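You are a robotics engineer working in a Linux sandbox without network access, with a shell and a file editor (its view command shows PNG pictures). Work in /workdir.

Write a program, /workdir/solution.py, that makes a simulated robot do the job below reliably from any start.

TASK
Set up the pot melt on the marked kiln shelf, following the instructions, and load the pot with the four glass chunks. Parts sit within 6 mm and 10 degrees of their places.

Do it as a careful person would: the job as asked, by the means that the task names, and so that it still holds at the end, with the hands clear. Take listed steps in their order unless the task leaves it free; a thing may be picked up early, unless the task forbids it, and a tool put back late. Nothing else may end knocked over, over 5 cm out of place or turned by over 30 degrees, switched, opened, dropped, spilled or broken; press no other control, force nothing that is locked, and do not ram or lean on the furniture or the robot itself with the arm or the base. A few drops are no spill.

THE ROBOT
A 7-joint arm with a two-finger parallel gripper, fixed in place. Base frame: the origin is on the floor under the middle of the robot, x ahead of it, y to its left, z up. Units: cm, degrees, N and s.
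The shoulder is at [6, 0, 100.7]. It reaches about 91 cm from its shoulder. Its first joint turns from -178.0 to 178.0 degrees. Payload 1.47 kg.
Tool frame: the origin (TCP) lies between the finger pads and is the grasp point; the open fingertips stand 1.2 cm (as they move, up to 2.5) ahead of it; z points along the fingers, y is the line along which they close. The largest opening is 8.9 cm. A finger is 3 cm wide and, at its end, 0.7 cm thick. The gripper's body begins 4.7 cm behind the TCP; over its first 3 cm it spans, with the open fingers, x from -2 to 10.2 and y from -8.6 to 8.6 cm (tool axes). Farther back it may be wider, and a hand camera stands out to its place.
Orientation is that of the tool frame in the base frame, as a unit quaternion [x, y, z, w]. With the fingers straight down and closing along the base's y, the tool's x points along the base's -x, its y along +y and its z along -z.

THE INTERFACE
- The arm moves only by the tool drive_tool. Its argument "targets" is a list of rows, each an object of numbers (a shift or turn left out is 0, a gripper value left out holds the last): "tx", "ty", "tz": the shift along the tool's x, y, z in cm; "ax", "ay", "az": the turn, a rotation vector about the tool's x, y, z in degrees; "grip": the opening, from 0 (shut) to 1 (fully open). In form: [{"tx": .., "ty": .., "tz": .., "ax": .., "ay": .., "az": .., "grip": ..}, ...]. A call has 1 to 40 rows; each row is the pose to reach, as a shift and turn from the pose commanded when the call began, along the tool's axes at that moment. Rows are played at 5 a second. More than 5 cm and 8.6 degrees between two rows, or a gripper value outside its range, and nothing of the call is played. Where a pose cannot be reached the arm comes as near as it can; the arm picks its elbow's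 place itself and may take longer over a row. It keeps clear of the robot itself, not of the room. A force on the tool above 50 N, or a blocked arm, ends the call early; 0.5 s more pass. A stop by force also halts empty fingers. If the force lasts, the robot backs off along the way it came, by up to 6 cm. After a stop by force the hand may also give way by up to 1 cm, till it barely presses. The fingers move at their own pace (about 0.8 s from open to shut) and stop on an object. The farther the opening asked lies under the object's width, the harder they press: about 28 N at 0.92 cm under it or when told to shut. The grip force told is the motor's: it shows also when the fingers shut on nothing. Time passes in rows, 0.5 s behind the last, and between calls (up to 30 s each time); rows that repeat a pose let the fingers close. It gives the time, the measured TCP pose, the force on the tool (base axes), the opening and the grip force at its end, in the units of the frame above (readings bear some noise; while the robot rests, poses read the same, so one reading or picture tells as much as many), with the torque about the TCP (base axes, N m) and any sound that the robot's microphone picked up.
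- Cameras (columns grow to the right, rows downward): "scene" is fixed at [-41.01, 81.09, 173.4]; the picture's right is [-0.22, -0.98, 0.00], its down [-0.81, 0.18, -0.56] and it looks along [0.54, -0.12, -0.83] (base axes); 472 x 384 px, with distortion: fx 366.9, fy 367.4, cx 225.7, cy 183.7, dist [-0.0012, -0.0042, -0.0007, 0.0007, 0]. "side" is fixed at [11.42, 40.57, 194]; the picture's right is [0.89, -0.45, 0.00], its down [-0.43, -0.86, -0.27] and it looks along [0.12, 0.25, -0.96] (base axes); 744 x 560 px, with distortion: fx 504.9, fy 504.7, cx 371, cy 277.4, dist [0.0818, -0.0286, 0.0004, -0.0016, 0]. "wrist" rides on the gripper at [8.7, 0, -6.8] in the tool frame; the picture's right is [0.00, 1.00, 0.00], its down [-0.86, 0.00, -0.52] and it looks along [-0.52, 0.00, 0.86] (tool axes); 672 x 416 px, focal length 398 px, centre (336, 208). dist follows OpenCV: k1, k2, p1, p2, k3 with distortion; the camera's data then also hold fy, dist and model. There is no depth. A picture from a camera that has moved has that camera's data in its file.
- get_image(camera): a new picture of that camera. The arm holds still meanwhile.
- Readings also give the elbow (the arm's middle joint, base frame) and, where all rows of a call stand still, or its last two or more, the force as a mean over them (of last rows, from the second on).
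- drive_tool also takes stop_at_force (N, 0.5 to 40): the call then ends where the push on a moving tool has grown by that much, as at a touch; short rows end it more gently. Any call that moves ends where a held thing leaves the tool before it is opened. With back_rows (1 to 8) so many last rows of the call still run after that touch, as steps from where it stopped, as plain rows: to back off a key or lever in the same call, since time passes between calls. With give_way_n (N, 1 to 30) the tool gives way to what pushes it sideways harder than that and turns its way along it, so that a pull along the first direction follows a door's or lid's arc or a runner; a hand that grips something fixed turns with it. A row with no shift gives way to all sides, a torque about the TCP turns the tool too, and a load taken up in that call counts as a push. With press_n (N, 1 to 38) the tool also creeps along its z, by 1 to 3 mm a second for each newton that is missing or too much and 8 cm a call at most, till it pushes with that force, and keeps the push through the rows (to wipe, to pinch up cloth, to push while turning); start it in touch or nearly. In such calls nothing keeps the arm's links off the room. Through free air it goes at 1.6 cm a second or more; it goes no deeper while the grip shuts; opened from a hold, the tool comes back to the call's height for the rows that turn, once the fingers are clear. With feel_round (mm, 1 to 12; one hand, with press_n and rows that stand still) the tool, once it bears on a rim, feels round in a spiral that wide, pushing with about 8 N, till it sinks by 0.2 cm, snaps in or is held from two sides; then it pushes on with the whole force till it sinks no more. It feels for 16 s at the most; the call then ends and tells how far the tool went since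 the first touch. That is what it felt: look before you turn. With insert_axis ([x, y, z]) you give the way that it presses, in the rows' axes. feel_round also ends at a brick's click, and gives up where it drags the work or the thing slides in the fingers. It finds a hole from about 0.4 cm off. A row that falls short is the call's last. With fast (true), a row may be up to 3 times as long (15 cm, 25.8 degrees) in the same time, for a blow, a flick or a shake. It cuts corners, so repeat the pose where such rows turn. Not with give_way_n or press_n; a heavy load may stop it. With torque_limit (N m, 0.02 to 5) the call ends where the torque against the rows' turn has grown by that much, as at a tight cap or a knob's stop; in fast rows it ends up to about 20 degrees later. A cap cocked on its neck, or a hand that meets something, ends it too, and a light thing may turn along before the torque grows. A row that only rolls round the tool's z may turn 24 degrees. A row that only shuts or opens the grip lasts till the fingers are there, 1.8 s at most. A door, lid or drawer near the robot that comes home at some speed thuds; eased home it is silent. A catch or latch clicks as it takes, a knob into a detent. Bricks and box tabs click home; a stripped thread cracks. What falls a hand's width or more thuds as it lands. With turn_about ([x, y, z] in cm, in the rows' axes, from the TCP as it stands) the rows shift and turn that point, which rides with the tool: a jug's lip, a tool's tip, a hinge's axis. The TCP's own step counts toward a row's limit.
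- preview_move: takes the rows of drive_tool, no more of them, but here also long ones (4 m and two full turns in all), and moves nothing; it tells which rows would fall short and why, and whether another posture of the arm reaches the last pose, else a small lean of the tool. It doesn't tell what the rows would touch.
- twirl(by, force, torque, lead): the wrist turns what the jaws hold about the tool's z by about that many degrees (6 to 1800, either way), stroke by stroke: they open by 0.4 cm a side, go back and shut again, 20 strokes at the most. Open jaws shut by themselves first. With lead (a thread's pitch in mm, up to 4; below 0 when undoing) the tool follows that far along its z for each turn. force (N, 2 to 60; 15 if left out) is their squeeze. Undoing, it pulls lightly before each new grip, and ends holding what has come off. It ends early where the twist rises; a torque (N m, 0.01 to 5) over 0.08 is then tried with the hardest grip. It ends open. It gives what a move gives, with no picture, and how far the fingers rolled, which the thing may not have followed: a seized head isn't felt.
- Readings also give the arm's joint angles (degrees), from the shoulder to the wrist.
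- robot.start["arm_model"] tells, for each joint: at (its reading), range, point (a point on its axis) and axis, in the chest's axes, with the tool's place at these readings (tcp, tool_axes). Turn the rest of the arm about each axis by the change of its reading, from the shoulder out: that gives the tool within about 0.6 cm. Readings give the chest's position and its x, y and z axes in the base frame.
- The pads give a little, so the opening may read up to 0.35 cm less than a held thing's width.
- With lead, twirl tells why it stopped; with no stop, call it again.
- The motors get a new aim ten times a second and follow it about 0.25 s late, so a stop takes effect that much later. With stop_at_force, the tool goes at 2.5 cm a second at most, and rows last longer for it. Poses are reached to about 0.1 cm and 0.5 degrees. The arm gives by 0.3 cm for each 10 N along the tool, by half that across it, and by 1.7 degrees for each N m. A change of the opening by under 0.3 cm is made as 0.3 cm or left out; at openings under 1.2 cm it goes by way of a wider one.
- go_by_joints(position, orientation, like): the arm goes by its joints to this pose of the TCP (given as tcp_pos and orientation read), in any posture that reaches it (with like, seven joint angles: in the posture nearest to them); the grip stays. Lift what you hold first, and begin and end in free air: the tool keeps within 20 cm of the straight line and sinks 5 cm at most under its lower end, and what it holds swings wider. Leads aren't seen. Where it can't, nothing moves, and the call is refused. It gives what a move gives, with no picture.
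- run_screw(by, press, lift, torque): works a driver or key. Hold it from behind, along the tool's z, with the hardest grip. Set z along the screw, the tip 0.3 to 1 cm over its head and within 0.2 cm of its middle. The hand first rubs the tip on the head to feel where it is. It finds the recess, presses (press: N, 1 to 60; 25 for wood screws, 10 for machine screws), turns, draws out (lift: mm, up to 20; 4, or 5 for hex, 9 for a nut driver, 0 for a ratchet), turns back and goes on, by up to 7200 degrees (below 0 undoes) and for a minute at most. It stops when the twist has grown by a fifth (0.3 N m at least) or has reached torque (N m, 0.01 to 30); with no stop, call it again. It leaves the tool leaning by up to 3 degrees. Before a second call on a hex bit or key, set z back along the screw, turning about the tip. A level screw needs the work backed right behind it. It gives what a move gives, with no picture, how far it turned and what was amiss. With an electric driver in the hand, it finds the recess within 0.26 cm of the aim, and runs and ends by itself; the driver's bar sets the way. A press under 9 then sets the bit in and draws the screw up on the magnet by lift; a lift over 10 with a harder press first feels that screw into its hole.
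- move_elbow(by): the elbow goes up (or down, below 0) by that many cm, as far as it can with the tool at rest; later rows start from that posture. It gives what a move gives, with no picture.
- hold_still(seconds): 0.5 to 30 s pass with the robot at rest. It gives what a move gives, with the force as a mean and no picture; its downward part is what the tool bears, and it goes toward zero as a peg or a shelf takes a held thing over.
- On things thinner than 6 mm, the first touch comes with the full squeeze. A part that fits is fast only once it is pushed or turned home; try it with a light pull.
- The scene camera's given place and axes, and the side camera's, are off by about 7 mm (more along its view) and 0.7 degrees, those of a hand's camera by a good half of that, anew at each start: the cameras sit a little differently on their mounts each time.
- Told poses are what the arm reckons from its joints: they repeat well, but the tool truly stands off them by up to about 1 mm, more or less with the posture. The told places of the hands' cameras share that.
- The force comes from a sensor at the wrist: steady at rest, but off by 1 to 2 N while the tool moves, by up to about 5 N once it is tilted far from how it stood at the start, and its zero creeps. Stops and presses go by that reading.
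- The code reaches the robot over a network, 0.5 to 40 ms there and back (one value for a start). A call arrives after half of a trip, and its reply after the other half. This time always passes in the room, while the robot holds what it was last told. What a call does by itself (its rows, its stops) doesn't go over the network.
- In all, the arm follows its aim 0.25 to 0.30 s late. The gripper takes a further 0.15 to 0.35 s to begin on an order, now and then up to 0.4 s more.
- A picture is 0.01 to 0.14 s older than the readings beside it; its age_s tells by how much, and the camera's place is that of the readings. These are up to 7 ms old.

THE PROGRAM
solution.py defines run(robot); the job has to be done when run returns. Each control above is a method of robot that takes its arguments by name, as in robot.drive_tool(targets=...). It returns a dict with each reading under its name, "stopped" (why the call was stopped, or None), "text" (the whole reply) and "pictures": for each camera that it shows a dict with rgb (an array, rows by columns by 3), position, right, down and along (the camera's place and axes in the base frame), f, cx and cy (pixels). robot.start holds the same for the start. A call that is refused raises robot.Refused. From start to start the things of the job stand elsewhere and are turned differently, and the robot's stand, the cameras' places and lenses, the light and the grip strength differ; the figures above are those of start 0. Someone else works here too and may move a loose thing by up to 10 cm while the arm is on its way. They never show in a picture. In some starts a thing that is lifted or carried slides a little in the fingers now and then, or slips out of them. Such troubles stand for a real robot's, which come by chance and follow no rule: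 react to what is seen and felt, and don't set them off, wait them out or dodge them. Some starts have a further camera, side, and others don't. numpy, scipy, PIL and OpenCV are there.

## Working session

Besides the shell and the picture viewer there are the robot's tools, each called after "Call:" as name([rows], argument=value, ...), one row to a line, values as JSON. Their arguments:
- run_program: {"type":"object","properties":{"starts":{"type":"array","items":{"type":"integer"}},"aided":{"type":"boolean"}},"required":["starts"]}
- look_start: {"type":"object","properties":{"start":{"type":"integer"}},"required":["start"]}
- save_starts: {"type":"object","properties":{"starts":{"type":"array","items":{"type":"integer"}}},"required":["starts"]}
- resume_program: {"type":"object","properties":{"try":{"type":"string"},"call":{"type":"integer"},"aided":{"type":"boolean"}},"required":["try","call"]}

Start 0 reads:
time_s: 0.0
tcp_pos: [40.47, 13.32, 103.23]
orientation: [0.001, 1.0, 0.002, -0.001]
ft_force: [0.0, 0.0, 0.0]
ft_torque: [0.0, 0.0, 0.0]
opening: 8.88
grasp_force: 0.0
joint angles: [75.1, -31.3, -43.3, 126.3, -21.1, 78.3, -139.1]
elbow: [6.41, -12.5, 127.69]
chest position: [-0.0, -0.01, 100.71]
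chest axes: [[1.0, 0.0004, 0.0], [-0.0004, 1.0, 0.0], [0.0, 0.0, 1.0]]
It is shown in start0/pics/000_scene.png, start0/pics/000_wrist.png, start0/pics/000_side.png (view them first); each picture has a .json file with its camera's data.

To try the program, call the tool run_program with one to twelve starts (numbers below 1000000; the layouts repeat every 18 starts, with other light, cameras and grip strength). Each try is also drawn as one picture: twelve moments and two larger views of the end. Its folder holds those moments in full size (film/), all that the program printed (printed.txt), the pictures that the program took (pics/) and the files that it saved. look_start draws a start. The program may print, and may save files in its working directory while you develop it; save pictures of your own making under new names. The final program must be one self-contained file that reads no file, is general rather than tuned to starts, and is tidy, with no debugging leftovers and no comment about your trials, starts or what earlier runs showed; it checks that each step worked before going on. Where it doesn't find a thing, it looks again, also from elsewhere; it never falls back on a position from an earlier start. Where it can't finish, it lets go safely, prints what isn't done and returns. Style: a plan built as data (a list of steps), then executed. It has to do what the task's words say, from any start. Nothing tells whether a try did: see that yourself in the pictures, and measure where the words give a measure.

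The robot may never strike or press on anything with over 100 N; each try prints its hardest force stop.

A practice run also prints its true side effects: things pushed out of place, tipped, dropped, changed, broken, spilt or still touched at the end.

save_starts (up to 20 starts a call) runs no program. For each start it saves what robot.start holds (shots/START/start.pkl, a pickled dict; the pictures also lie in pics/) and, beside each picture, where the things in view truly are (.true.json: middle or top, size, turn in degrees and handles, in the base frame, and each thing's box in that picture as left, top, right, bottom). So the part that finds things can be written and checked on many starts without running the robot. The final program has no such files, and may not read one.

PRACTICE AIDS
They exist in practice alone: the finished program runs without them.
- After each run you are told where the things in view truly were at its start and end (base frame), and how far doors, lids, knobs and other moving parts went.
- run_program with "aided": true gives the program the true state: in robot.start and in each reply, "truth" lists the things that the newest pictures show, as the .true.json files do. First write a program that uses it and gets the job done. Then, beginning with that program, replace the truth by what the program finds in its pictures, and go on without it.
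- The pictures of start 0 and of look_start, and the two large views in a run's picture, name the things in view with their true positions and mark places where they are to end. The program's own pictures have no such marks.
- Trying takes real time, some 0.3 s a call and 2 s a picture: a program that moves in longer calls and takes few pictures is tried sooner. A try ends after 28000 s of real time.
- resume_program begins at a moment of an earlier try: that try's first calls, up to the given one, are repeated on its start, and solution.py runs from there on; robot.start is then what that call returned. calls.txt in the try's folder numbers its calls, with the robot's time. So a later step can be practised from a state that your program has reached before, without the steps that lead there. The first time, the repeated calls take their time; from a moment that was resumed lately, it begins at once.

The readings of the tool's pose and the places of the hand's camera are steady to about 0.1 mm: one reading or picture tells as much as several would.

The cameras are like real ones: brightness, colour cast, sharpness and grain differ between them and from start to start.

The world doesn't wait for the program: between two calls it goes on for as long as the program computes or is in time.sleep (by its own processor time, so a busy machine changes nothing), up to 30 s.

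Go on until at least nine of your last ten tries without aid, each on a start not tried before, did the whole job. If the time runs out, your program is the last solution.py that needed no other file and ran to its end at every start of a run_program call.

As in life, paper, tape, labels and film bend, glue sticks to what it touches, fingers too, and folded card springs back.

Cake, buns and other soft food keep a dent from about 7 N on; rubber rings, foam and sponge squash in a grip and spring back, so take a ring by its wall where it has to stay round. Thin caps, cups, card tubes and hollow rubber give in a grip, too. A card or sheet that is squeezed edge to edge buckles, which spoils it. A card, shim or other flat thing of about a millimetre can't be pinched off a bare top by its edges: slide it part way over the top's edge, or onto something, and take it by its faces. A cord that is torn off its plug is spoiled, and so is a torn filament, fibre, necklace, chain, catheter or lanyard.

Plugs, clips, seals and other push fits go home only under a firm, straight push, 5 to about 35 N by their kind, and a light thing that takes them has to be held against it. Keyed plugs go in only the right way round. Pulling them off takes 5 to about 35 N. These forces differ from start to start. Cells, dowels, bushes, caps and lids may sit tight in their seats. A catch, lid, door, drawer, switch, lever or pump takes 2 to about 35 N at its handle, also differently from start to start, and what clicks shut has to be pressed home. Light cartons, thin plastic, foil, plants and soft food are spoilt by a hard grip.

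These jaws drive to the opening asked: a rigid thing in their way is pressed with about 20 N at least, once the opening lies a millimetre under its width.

```bash
cd /workdir; ls -laR . | head -50; for f in start0/pics/*.json; do echo $f; cat $f; echo; done; nproc; python3 -c "import cv2, numpy, scipy, sys; print(cv2.__version__, numpy.__version__, scipy.__version__, sys.version)"
```

```text
.:
total 16
drwxr-xr-x  4 agent agent 4096 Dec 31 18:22 .
drwxr-xr-x 22 root  root  4096 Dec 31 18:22 ..
drwxr-xr-x  2 agent agent 4096 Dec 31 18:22 pics
drwxr-xr-x  3 agent agent 4096 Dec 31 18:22 start0

./pics:
total 8
drwxr-xr-x 2 agent agent 4096 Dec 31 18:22 .
drwxr-xr-x 4 agent agent 4096 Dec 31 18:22 ..

./start0:
total 12
drwxr-xr-x 3 agent agent 4096 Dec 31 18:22 .
drwxr-xr-x 4 agent agent 4096 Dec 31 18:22 ..
drwxr-xr-x 2 agent agent 4096 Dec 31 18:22 pics

./start0/pics:
total 1176
drwxr-xr-x 2 agent agent   4096 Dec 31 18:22 .
drwxr-xr-x 3 agent agent   4096 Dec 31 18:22 ..
-rw-r--r-- 1 agent agent    274 Jan  1  1970 000_scene.json
-rw-r--r-- 1 agent agent 276933 Jan  1  1970 000_scene.png
-rw-r--r-- 1 agent agent    273 Jan  1  1970 000_side.json
-rw-r--r-- 1 agent agent 592823 Jan  1  1970 000_side.png
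-rw-r--r-- 1 agent agent    191 Jan  1  1970 000_wrist.json
-rw-r--r-- 1 agent agent 308888 Jan  1  1970 000_wrist.png
start0/pics/000_scene.json
{"position": [-41.01, 81.09, 173.4], "right": [-0.2178, -0.976, 0.0], "down": [-0.8112, 0.181, -0.556], "along": [0.5427, -0.1211, -0.8312], "f": 366.9, "cx": 225.7, "cy": 183.7, "fy": 367.4, "dist": [-0.0012, -0.0042, -0.0007, 0.0007, 0], "model": "radial", "age_s": 0.022}
start0/pics/000_side.json
{"position": [11.42, 40.57, 194.0], "right": [0.8935, -0.449, 0.0], "down": [-0.4318, -0.8592, -0.2746], "along": [0.1233, 0.2454, -0.9615], "f": 504.9, "cx": 371.0, "cy": 277.4, "fy": 504.7, "dist": [0.0818, -0.0286, 0.0004, -0.0016, 0], "model": "radial", "age_s": 0.048}
start0/pics/000_wrist.json
{"position": [31.81, 13.36, 109.98], "right": [0.0034, 1.0, 0.0023], "down": [0.8566, -0.0041, 0.516], "along": [0.516, 0.0002, -0.8566], "f": 397.7, "cx": 336.0, "cy": 208.0, "age_s": 0.048}
2
4.12.0 2.3.5 1.16.1 3.13.15 (main, Aug  5 2026, 12:25:43) [GCC 15.3.0]
```

View /workdir/start0/pics/000_scene.png

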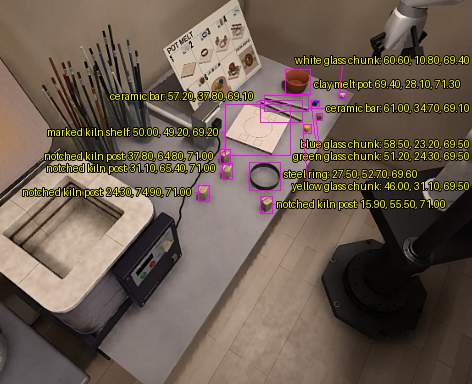

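View /workdir/start0/pics/000_wrist.png

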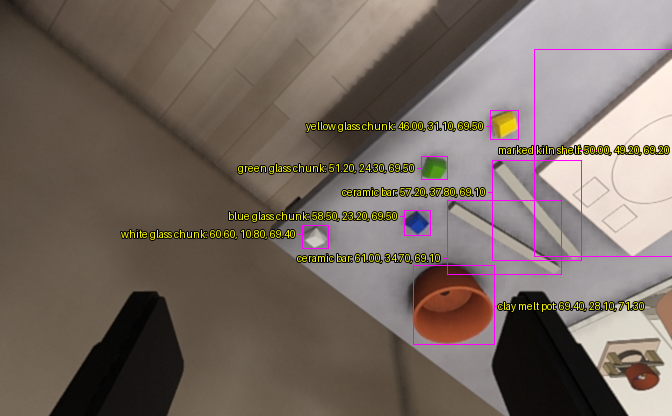

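View /workdir/start0/pics/000_side.png

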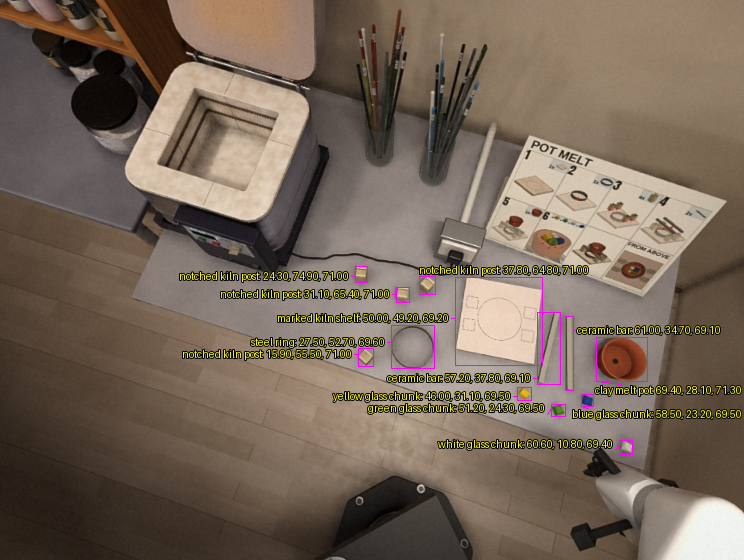

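Call:
save_starts(starts=[0,1,2,3,4,5,6,7,8,9,10,11,12,13,14,15,16,17])

```text
shots/0: start.pkl, pics/000_scene.true.json, pics/000_wrist.true.json, pics/000_side.true.json
shots/1: start.pkl, pics/000_scene.true.json, pics/000_wrist.true.json, pics/000_side.true.json
shots/2: start.pkl, pics/000_scene.true.json, pics/000_wrist.true.json, pics/000_side.true.json
shots/3: start.pkl, pics/000_scene.true.json, pics/000_wrist.true.json, pics/000_side.true.json
shots/4: start.pkl, pics/000_scene.true.json, pics/000_wrist.true.json, pics/000_side.true.json
shots/5: start.pkl, pics/000_scene.true.json, pics/000_wrist.true.json, pics/000_side.true.json
shots/6: start.pkl, pics/000_scene.true.json, pics/000_wrist.true.json, pics/000_side.true.json
shots/7: start.pkl, pics/000_scene.true.json, pics/000_wrist.true.json, pics/000_side.true.json
shots/8: start.pkl, pics/000_scene.true.json, pics/000_wrist.true.json, pics/000_side.true.json
shots/9: start.pkl, pics/000_scene.true.json, pics/000_wrist.true.json, pics/000_side.true.json
shots/10: start.pkl, pics/000_scene.true.json, pics/000_wrist.true.json, pics/000_side.true.json
shots/11: start.pkl, pics/000_scene.true.json, pics/000_wrist.true.json, pics/000_side.true.json
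shots/12: start.pkl, pics/000_scene.true.json, pics/000_wrist.true.json, pics/000_side.true.json
shots/13: start.pkl, pics/000_scene.true.json, pics/000_wrist.true.json, pics/000_side.true.json
shots/14: start.pkl, pics/000_scene.true.json, pics/000_wrist.true.json, pics/000_side.true.json
shots/15: start.pkl, pics/000_scene.true.json, pics/000_wrist.true.json, pics/000_side.true.json
shots/16: start.pkl, pics/000_scene.true.json, pics/000_wrist.true.json, pics/000_side.true.json
shots/17: start.pkl, pics/000_scene.true.json, pics/000_wrist.true.json, pics/000_side.true.json
```

```bash
cd /workdir; python3 -c "
from PIL import Image
im=Image.open('start0/pics/000_side.png').crop((480,120,744,310)).resize((1320,950),Image.LANCZOS); im.save('/tmp/a.png')"; ls -R shots | head -40
```

```text
shots:
0
1
10
11
12
13
14
15
16
17
2
3
4
5
6
7
8
9

shots/0:
pics
start.pkl

shots/0/pics:
000_scene.json
000_scene.png
000_scene.true.json
000_side.json
000_side.png
000_side.true.json
000_wrist.json
000_wrist.png
000_wrist.true.json

shots/1:
pics
start.pkl

shots/1/pics:
```

View /tmp/a.png

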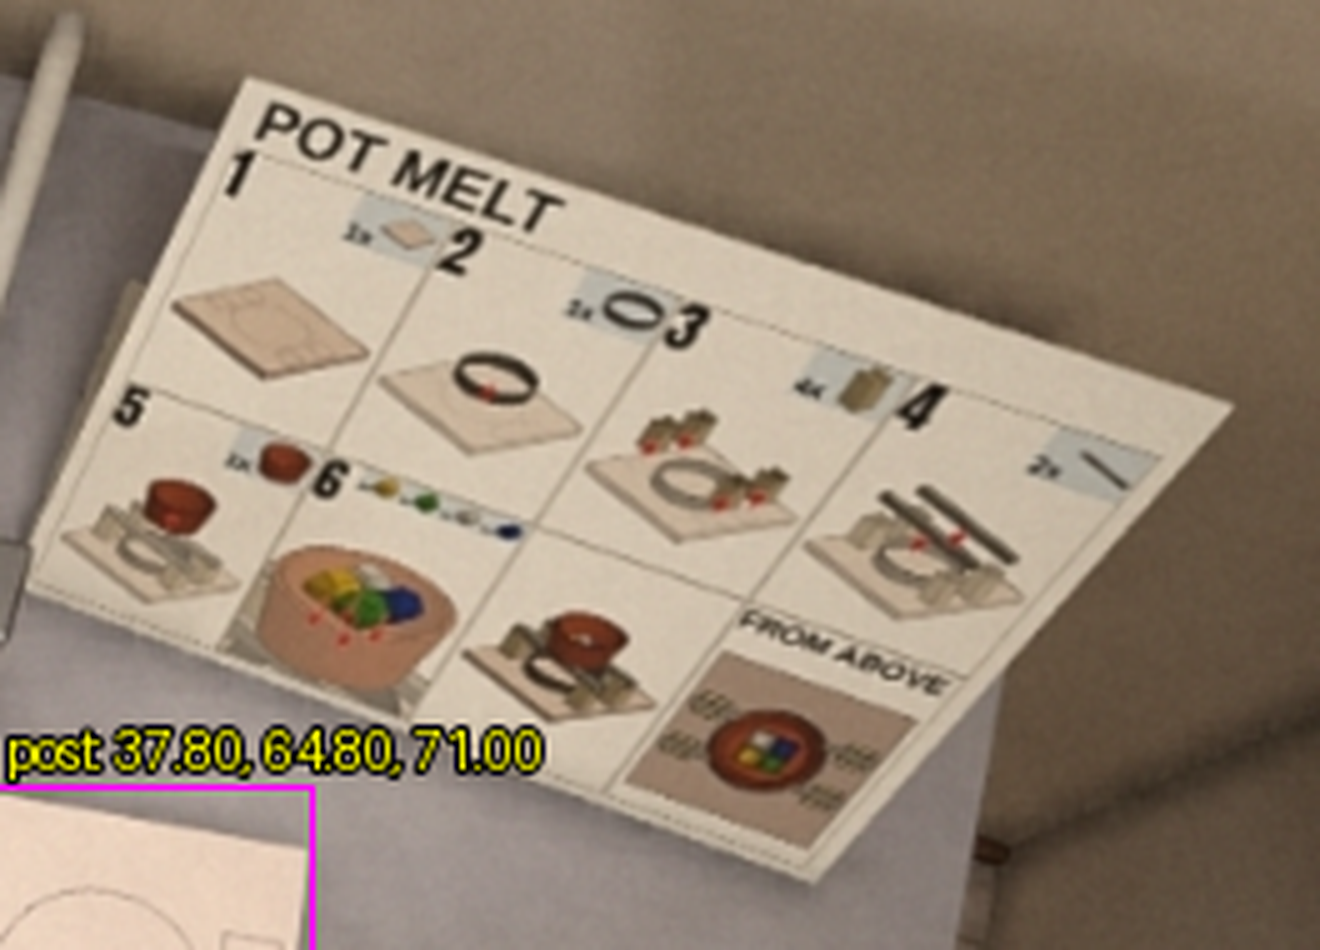

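```bash
cd /workdir; cat shots/0/pics/000_side.true.json; echo; python3 -c "
import pickle
s=pickle.load(open('shots/0/start.pkl','rb'))
for k,v in s.items():
    if k=='pictures':
        for c,p in v.items(): print(c,{a:(b if a!='rgb' else b.shape) for a,b in p.items()})
    else: print(k,v)
"
```

```text
{"time_s": 0.0, "things": [{"name": "marked kiln shelf", "centre": [50.0, 49.2, 69.2], "size": [19.0, 19.0, 1.4], "yaw": -38.0, "tilt": 0, "foot_top_z": [68.5, 69.9], "box": [455, 277, 542, 365]}, {"name": "steel ring", "centre": [27.5, 52.7, 69.6], "size": [10.5, 10.5, 2.2], "yaw": -41.0, "tilt": 0, "foot_top_z": [68.5, 70.7], "box": [391, 325, 434, 368]}, {"name": "notched kiln post", "centre": [31.1, 65.4, 71.0], "size": [2.6, 2.6, 5.0], "yaw": -35.0, "tilt": 0, "foot_top_z": [68.5, 73.5], "box": [396, 287, 409, 302]}, {"name": "notched kiln post", "centre": [15.9, 55.5, 71.0], "size": [2.6, 2.6, 5.0], "yaw": -67.0, "tilt": 0, "foot_top_z": [68.5, 73.5], "box": [358, 348, 373, 366]}, {"name": "notched kiln post", "centre": [37.8, 64.8, 71.0], "size": [2.6, 2.6, 5.0], "yaw": -69.0, "tilt": 0, "foot_top_z": [68.5, 73.5], "box": [419, 276, 435, 294]}, {"name": "notched kiln post", "centre": [24.3, 74.9, 71.0], "size": [2.6, 2.6, 5.0], "yaw": -34.0, "tilt": 0, "foot_top_z": [68.5, 73.5], "box": [355, 266, 367, 282]}, {"name": "ceramic bar", "centre": [57.2, 37.8, 69.1], "size": [18.0, 1.2, 1.2], "yaw": 45.0, "tilt": 0, "foot_top_z": [68.5, 69.7], "box": [537, 312, 560, 384]}, {"name": "ceramic bar", "centre": [61.0, 34.7, 69.1], "size": [18.0, 1.2, 1.2], "yaw": 58.0, "tilt": 0, "foot_top_z": [68.5, 69.7], "box": [565, 316, 573, 390]}, {"name": "clay melt pot", "centre": [69.4, 28.1, 71.3], "size": [10.0, 9.8, 5.7], "yaw": -47.0, "tilt": 0, "foot_top_z": [68.5, 74.2],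 "box": [596, 337, 647, 381]}, {"name": "blue glass chunk", "centre": [58.5, 23.2, 69.5], "size": [2.3, 2.2, 2.0], "yaw": -47.0, "tilt": 0, "foot_top_z": [68.5, 70.5], "box": [581, 394, 593, 406]}, {"name": "white glass chunk", "centre": [60.6, 10.8, 69.4], "size": [2.2, 2.3, 1.9], "yaw": -52.0, "tilt": 0, "foot_top_z": [68.5, 70.4], "box": [619, 440, 632, 454]}, {"name": "green glass chunk", "centre": [51.2, 24.3, 69.5], "size": [2.2, 2.2, 2.1], "yaw": -12.0, "tilt": 0, "foot_top_z": [68.5, 70.6], "box": [551, 404, 565, 416]}, {"name": "yellow glass chunk", "centre": [46.0, 31.1, 69.5], "size": [2.2, 2.2, 1.9], "yaw": 27.0, "tilt": 0, "foot_top_z": [68.5, 70.4], "box": [517, 387, 531, 400]}]}
stopped None
text time_s: 0.0
tcp_pos: [40.47, 13.32, 103.23]
orientation: [0.001, 1.0, 0.002, -0.001]
ft_force: [0.0, 0.0, 0.0]
ft_torque: [0.0, 0.0, 0.0]
opening: 8.88
grasp_force: 0.0
joint angles: [75.1, -31.3, -43.3, 126.3, -21.1, 78.3, -139.1]
elbow: [6.41, -12.5, 127.69]
chest position: [-0.0, -0.01, 100.71]
chest axes: [[1.0, 0.0004, 0.0], [-0.0004, 1.0, 0.0], [0.0, 0.0, 1.0]]
time_s 0.0
tcp_pos [40.47, 13.32, 103.23]
orientation [0.001, 1.0, 0.002, -0.001]
ft_force [0.0, 0.0, 0.0]
ft_torque [0.0, 0.0, 0.0]
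opening 8.88
grasp_force 0.0
joint angles [75.1, -31.3, -43.3, 126.3, -21.1, 78.3, -139.1]
elbow [6.41, -12.5, 127.69]
chest position [-0.0, -0.01, 100.71]
chest axes [[1.0, 0.0004, 0.0], [-0.0004, 1.0, 0.0], [0.0, 0.0, 1.0]]
scene {'position': array([-41.01,  81.09, 173.4 ]), 'right': array([-0.2178, -0.976 ,  0.    ]), 'down': array([-0.8112,  0.181 , -0.556 ]), 'along': array([ 0.5427, -0.1211, -0.8312]), 'f': 366.9, 'cx': 225.7, 'cy': 183.7, 'fy': 367.4, 'dist': array([-0.0012, -0.0042, -0.0007,  0.0007,  0.    ]), 'model': 'radial', 'age_s': 0.022, 'rgb': (384, 472, 3)}
wrist {'position': array([ 31.81,  13.36, 109.98]), 'right': array([0.0034, 1.    , 0.0023]), 'down': array([ 0.8566, -0.0041,  0.516 ]), 'along': array([ 5.160e-01,  2.000e-04, -8.566e-01]), 'f': 397.7, 'cx': 336.0, 'cy': 208.0, 'age_s': 0.048, 'rgb': (416, 672, 3)}
side {'position': array([ 11.42,  40.57, 194.  ]), 'right': array([ 0.8935, -0.449 ,  0.    ]), 'down': array([-0.4318, -0.8592, -0.2746]), 'along': array([ 0.1233,  0.2454, -0.9615]), 'f': 504.9, 'cx': 371.0, 'cy': 277.4, 'fy': 504.7, 'dist': array([ 0.0818, -0.0286,  0.0004, -0.0016,  0.    ]), 'model': 'radial', 'age_s': 0.048, 'rgb': (560, 744, 3)}
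arm_model {'at': [75.09, -31.27, -43.25, 126.31, -21.12, 78.31, -139.1], 'range': [[-175.0, 175.0], [-116.0, 118.0], [-175.0, 175.0], [-3.0, 181.0], [-175.0, 175.0], [-95.0, 178.0], [-175.0, 175.0]], 'point': [[6.0, 0.0, 0.0], [6.0, 0.0, 0.0], [2.09, -14.7, 25.04], [6.4, -12.46, 27.03], [34.75, 8.27, 27.2], [34.75, 8.27, 27.2], [40.5, 13.26, 17.51]], 'axis': [[0.0, 0.0, 1.0], [-0.9663, 0.2573, 0.0], [-0.1335, -0.5016, 0.8547], [-0.5532, 0.7533, 0.3557], [0.7417, 0.6398, -0.2014], [-0.6527, 0.7576, 0.0029], [-0.0009, 0.003, -1.0]], 'slides': [False, False, False, False, False, False, False], 'tcp': [40.48, 13.3, 2.53], 'tool_axes': [[-1.0, 0.0027, 0.001], [0.0027, 1.0, 0.003], [-0.0009, 0.003, -1.0]]}
```

```bash
cd /workdir; cat > /tmp/sheet.py <<'E'
import sys
from PIL import Image, ImageDraw
def sheet(files,out,cols,w,h):
    rows=(len(files)+cols-1)//cols
    S=Image.new('RGB',(cols*w,rows*h))
    for i,f in enumerate(files):
        try: im=Image.open(f).convert('RGB')
        except Exception: continue
        im.thumbnail((w,h)); ImageDraw.Draw(im).text((3,3),f[-32:],fill=(255,255,0))
        S.paste(im,((i%cols)*w,(i//cols)*h))
    S.save(out)
if __name__=='__main__':
    sheet(sys.argv[5:],sys.argv[1],int(sys.argv[2]),int(sys.argv[3]),int(sys.argv[4]))
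E
mkdir -p dev; cp /tmp/sheet.py dev/
python3 dev/sheet.py /tmp/a.png 3 600 450 $(for i in 0 1 2 3 4 5 6 7 8; do echo shots/$i/pics/000_scene.png; done)
python3 dev/sheet.py /tmp/b.png 3 600 450 $(for i in 9 10 11 12 13 14 15 16 17; do echo shots/$i/pics/000_scene.png; done)
```

```text
(no output)
```

View /tmp/a.png

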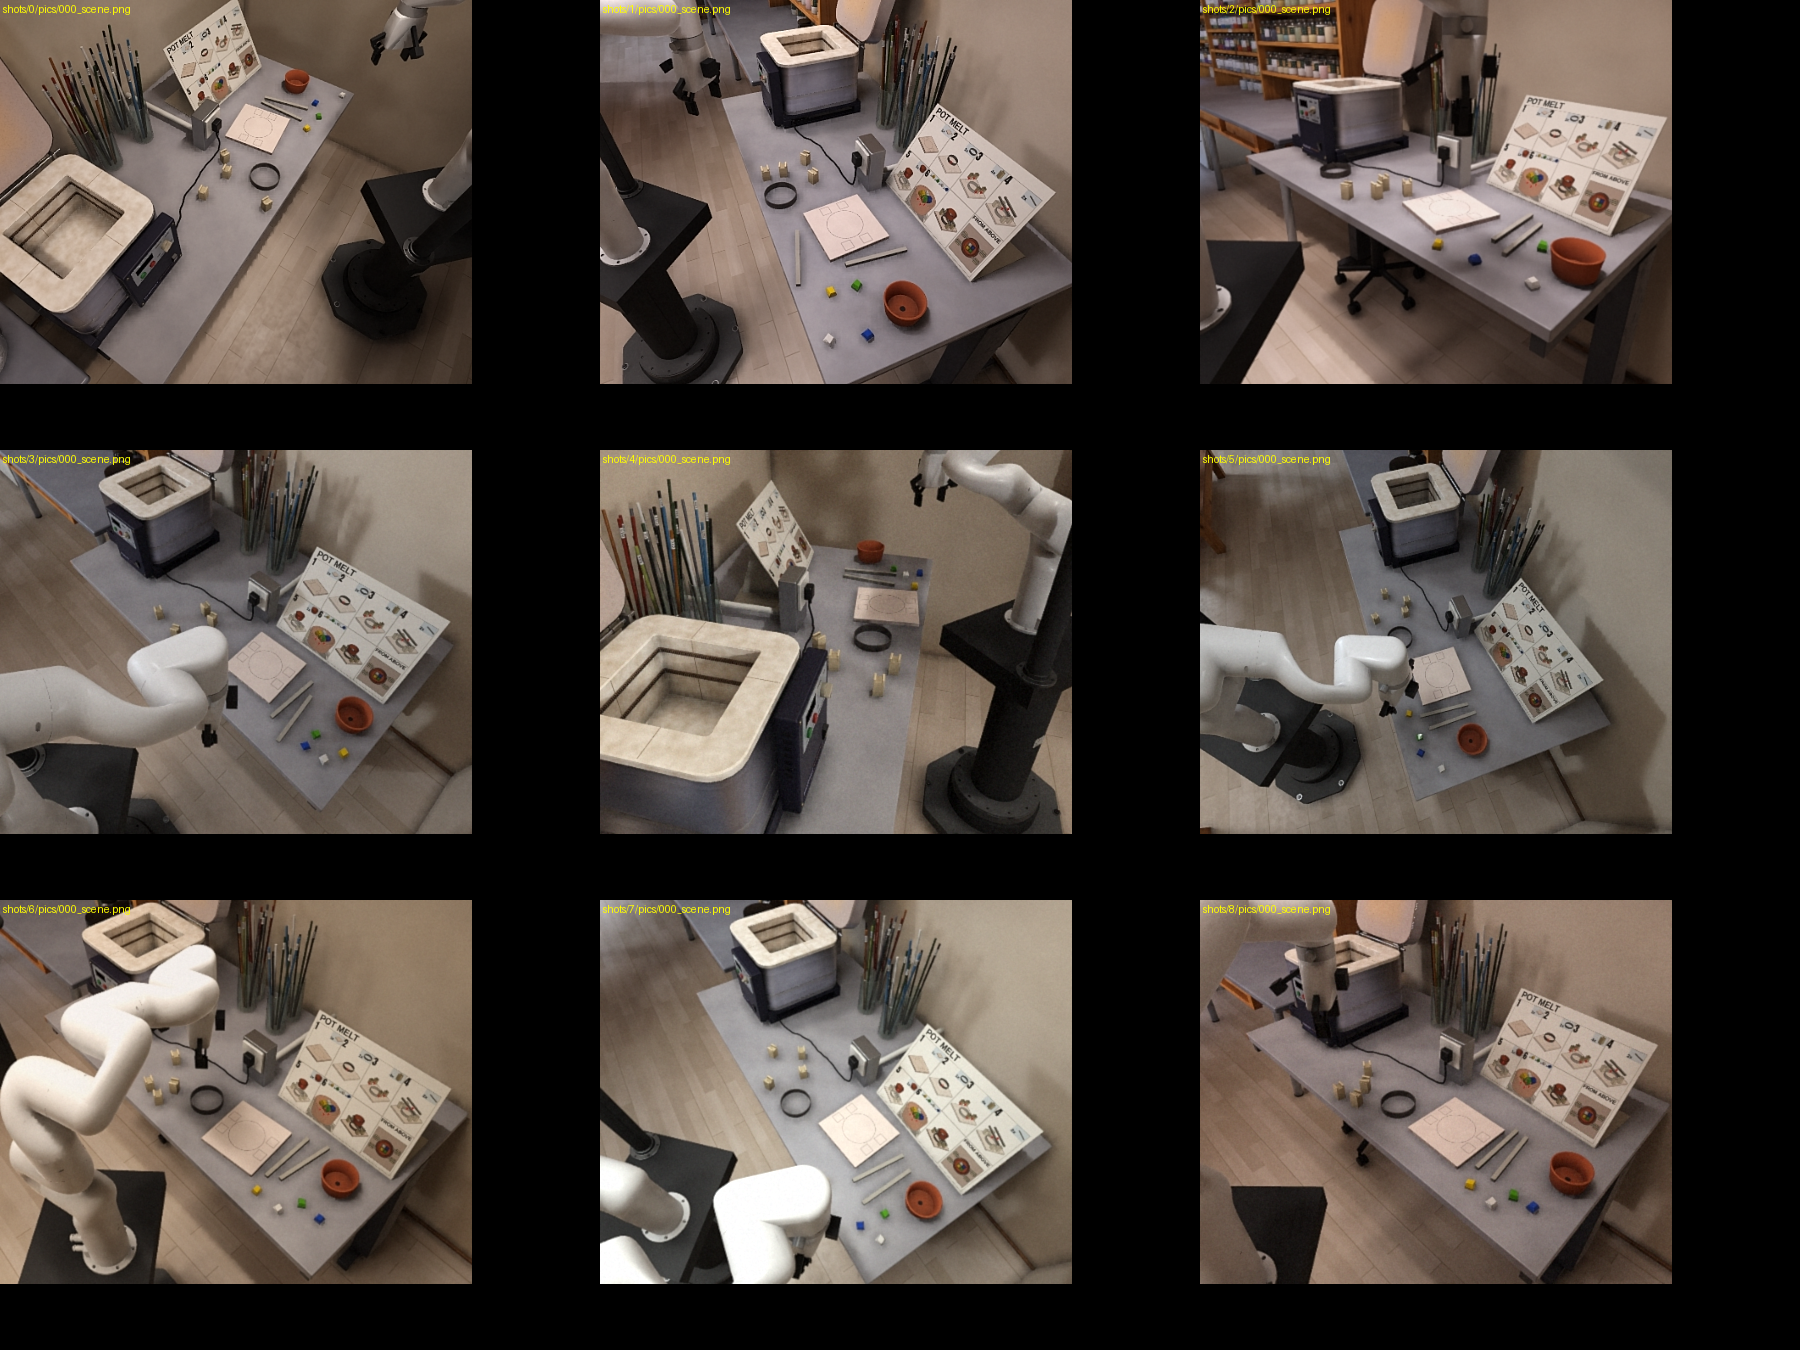

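View /tmp/b.png

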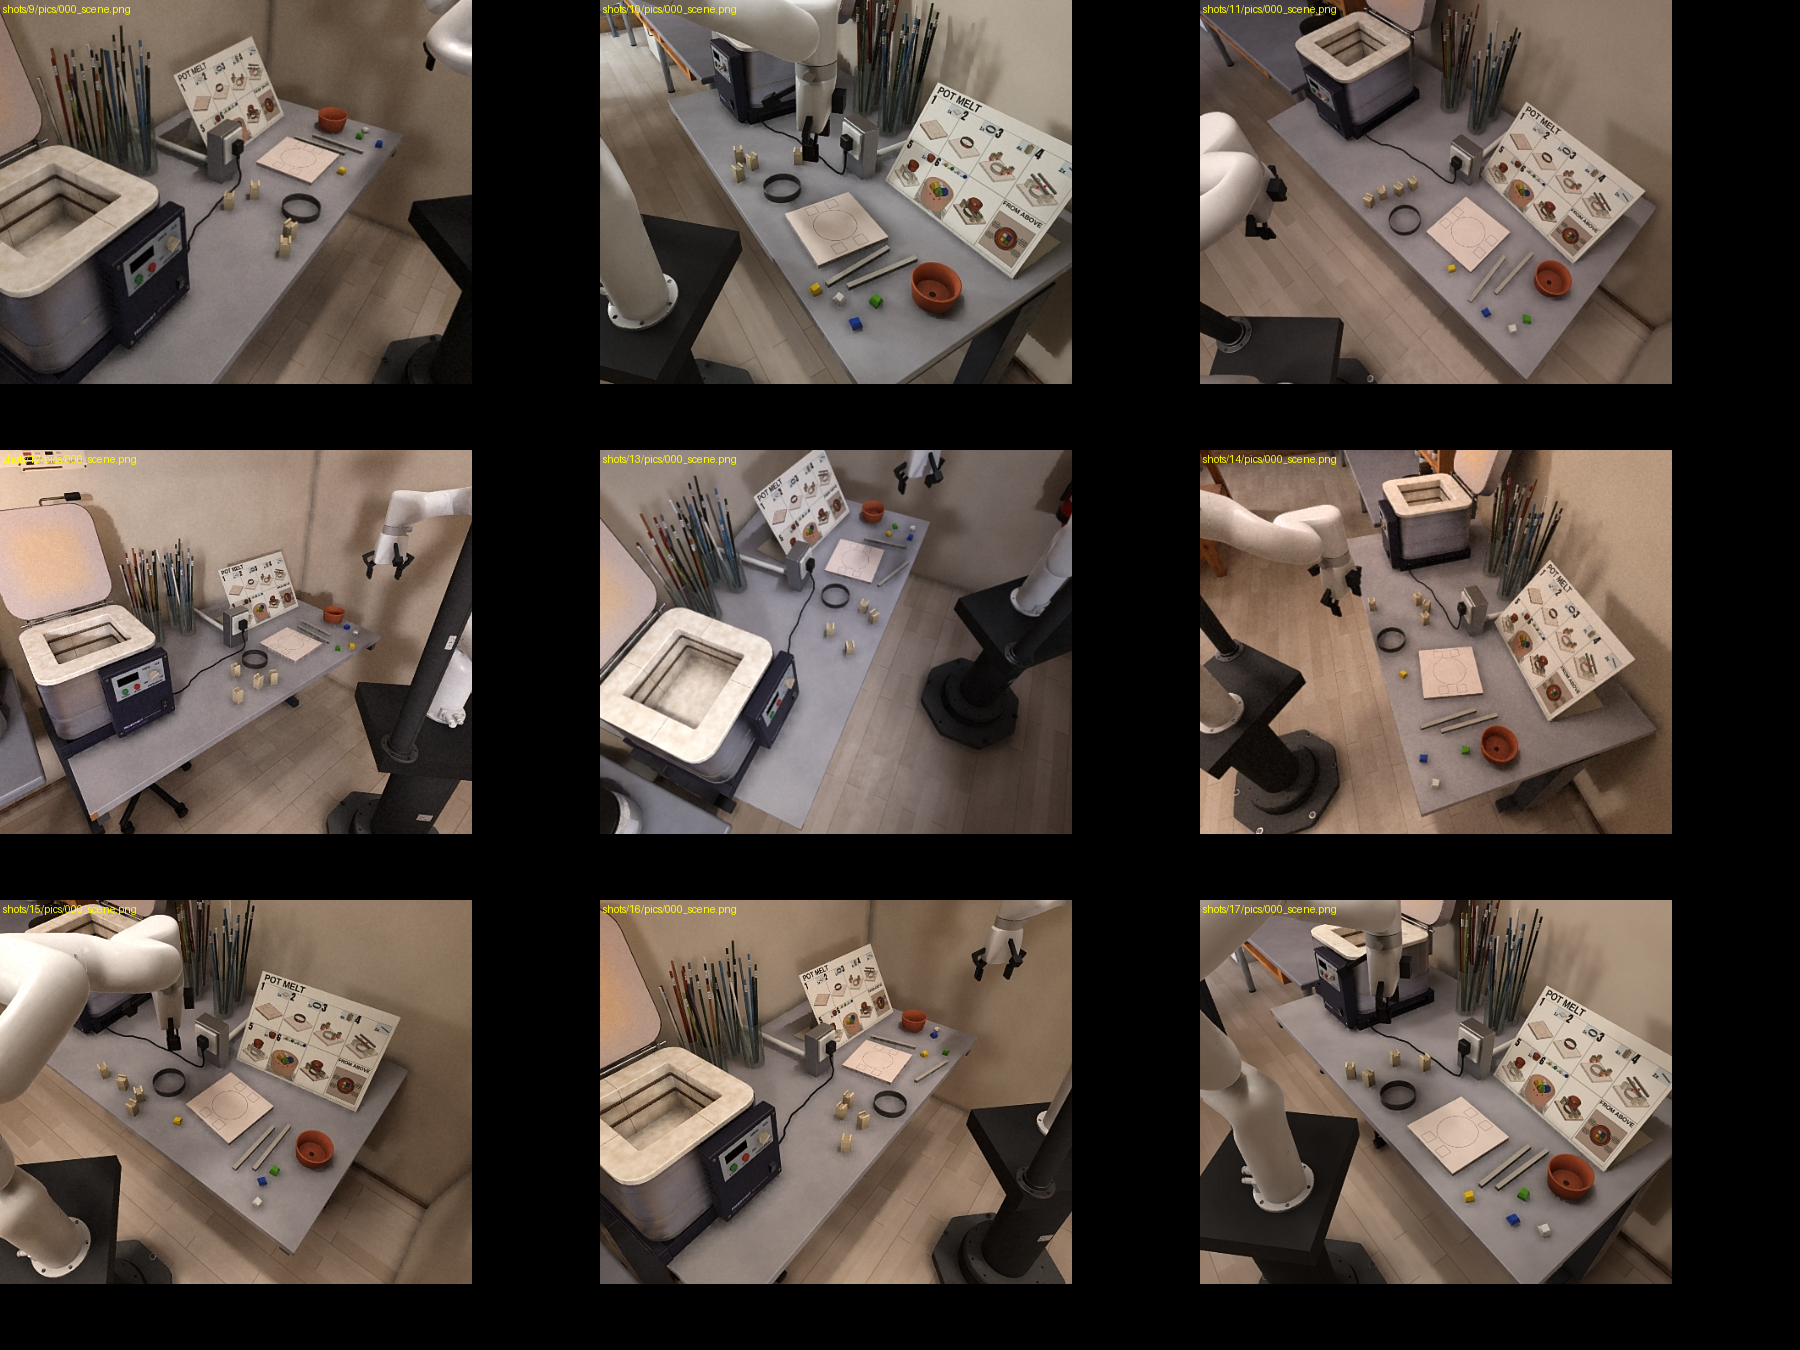

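```bash
cd /workdir; python3 -c "
import pickle,json,glob,os
import numpy as np
for i in range(18):
    s=pickle.load(open(f'shots/{i}/start.pkl','rb'))
    T={}
    for f in glob.glob(f'shots/{i}/pics/*.true.json'):
        for t in json.load(open(f))['things']:
            T[(t['name'],tuple(t['centre']))]=t
    print('==',i,s['tcp_pos'],s['orientation'],s['joint angles'],'chest',s['chest position'],[(c,p['rgb'].shape[:2],p['f']) for c,p in s['pictures'].items()], len(T))
    print('   '+' | '.join('%s %.0f,%.0f,%.1f y%.0f'%(t['name'].replace('glass chunk','').replace('notched kiln ','').replace('marked kiln ','').replace('ceramic ','').replace('clay melt ','').replace('steel ',''),*t['centre'][:2],t['foot_top_z'][0],t['yaw']) for t in sorted(T.values(),key=lambda t:t['name'])))
    print('   ',sorted(set((t['name'][:9],tuple(t['size'])) for t in T.values())))
"
```

```text
== 0 [40.47, 13.32, 103.23] [0.001, 1.0, 0.002, -0.001] [75.1, -31.3, -43.3, 126.3, -21.1, 78.3, -139.1] chest [-0.0, -0.01, 100.71] [('scene', (384, 472), 366.9), ('wrist', (416, 672), 397.7), ('side', (560, 744), 504.9)] 13
   blue  58,23,68.5 y-47 | bar 57,38,68.5 y45 | bar 61,35,68.5 y58 | pot 69,28,68.5 y-47 | green  51,24,68.5 y-12 | shelf 50,49,68.5 y-38 | post 31,65,68.5 y-35 | post 16,56,68.5 y-67 | post 38,65,68.5 y-69 | post 24,75,68.5 y-34 | ring 28,53,68.5 y-41 | white  61,11,68.5 y-52 | yellow  46,31,68.5 y27
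    [('blue glas', (2.3, 2.2, 2.0)), ('ceramic b', (18.0, 1.2, 1.2)), ('clay melt', (10.0, 9.8, 5.7)), ('green gla', (2.2, 2.2, 2.1)), ('marked ki', (19.0, 19.0, 1.4)), ('notched k', (2.6, 2.6, 5.0)), ('steel rin', (10.5, 10.5, 2.2)), ('white gla', (2.2, 2.3, 1.9)), ('yellow gl', (2.2, 2.2, 1.9))]
== 1 [15.22, 32.41, 102.35] [-0.001, 1.0, 0.0, 0.001] [73.8, -27.7, 0.3, 133.8, 0.1, 73.9, -106.0] chest [0.01, -0.02, 100.69] [('scene', (384, 472), 354.8), ('wrist', (416, 672), 397.7), ('side', (560, 744), 331.3)] 14Traceback (most recent call last):
  File "<string>", line 11, in <module>
    print('   '+' | '.join('%s %.0f,%.0f,%.1f y%.0f'%(t['name'].replace('glass chunk','').replace('notched kiln ','').replace('marked kiln ','').replace('ceramic ','').replace('clay melt ','').replace('steel ',''),*t['centre'][:2],t['foot_top_z'][0],t['yaw']) for t in sorted(T.values(),key=lambda t:t['name'])))
                ~~~~~~~~~~^^^^^^^^^^^^^^^^^^^^^^^^^^^^^^^^^^^^^^^^^^^^^^^^^^^^^^^^^^^^^^^^^^^^^^^^^^^^^^^^^^^^^^^^^^^^^^^^^^^^^^^^^^^^^^^^^^^^^^^^^^^^^^^^^^^^^^^^^^^^^^^^^^^^^^^^^^^^^^^^^^^^^^^^^^^^^^^^^^^^^^^^^^^^^^^^^^^^^^^^^^^^^^^^^^^^^^^^^^^^^^^^^^^^^^^^^^^^^^^^^^^^^^^^^^^^^^^^^^^^^^^^^^^^^^^^^^^^^^^^^^^^^
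  File "<string>", line 11, in <genexpr>
    print('   '+' | '.join('%s %.0f,%.0f,%.1f y%.0f'%(t['name'].replace('glass chunk','').replace('notched kiln ','').replace('marked kiln ','').replace('ceramic ','').replace('clay melt ','').replace('steel ',''),*t['centre'][:2],t['foot_top_z'][0],t['yaw']) for t in sorted(T.values(),key=lambda t:t['name'])))
                                                                                                                                                                                                                                       ~^^^^^^^^^^^^^^
KeyError: 'foot_top_z'
```

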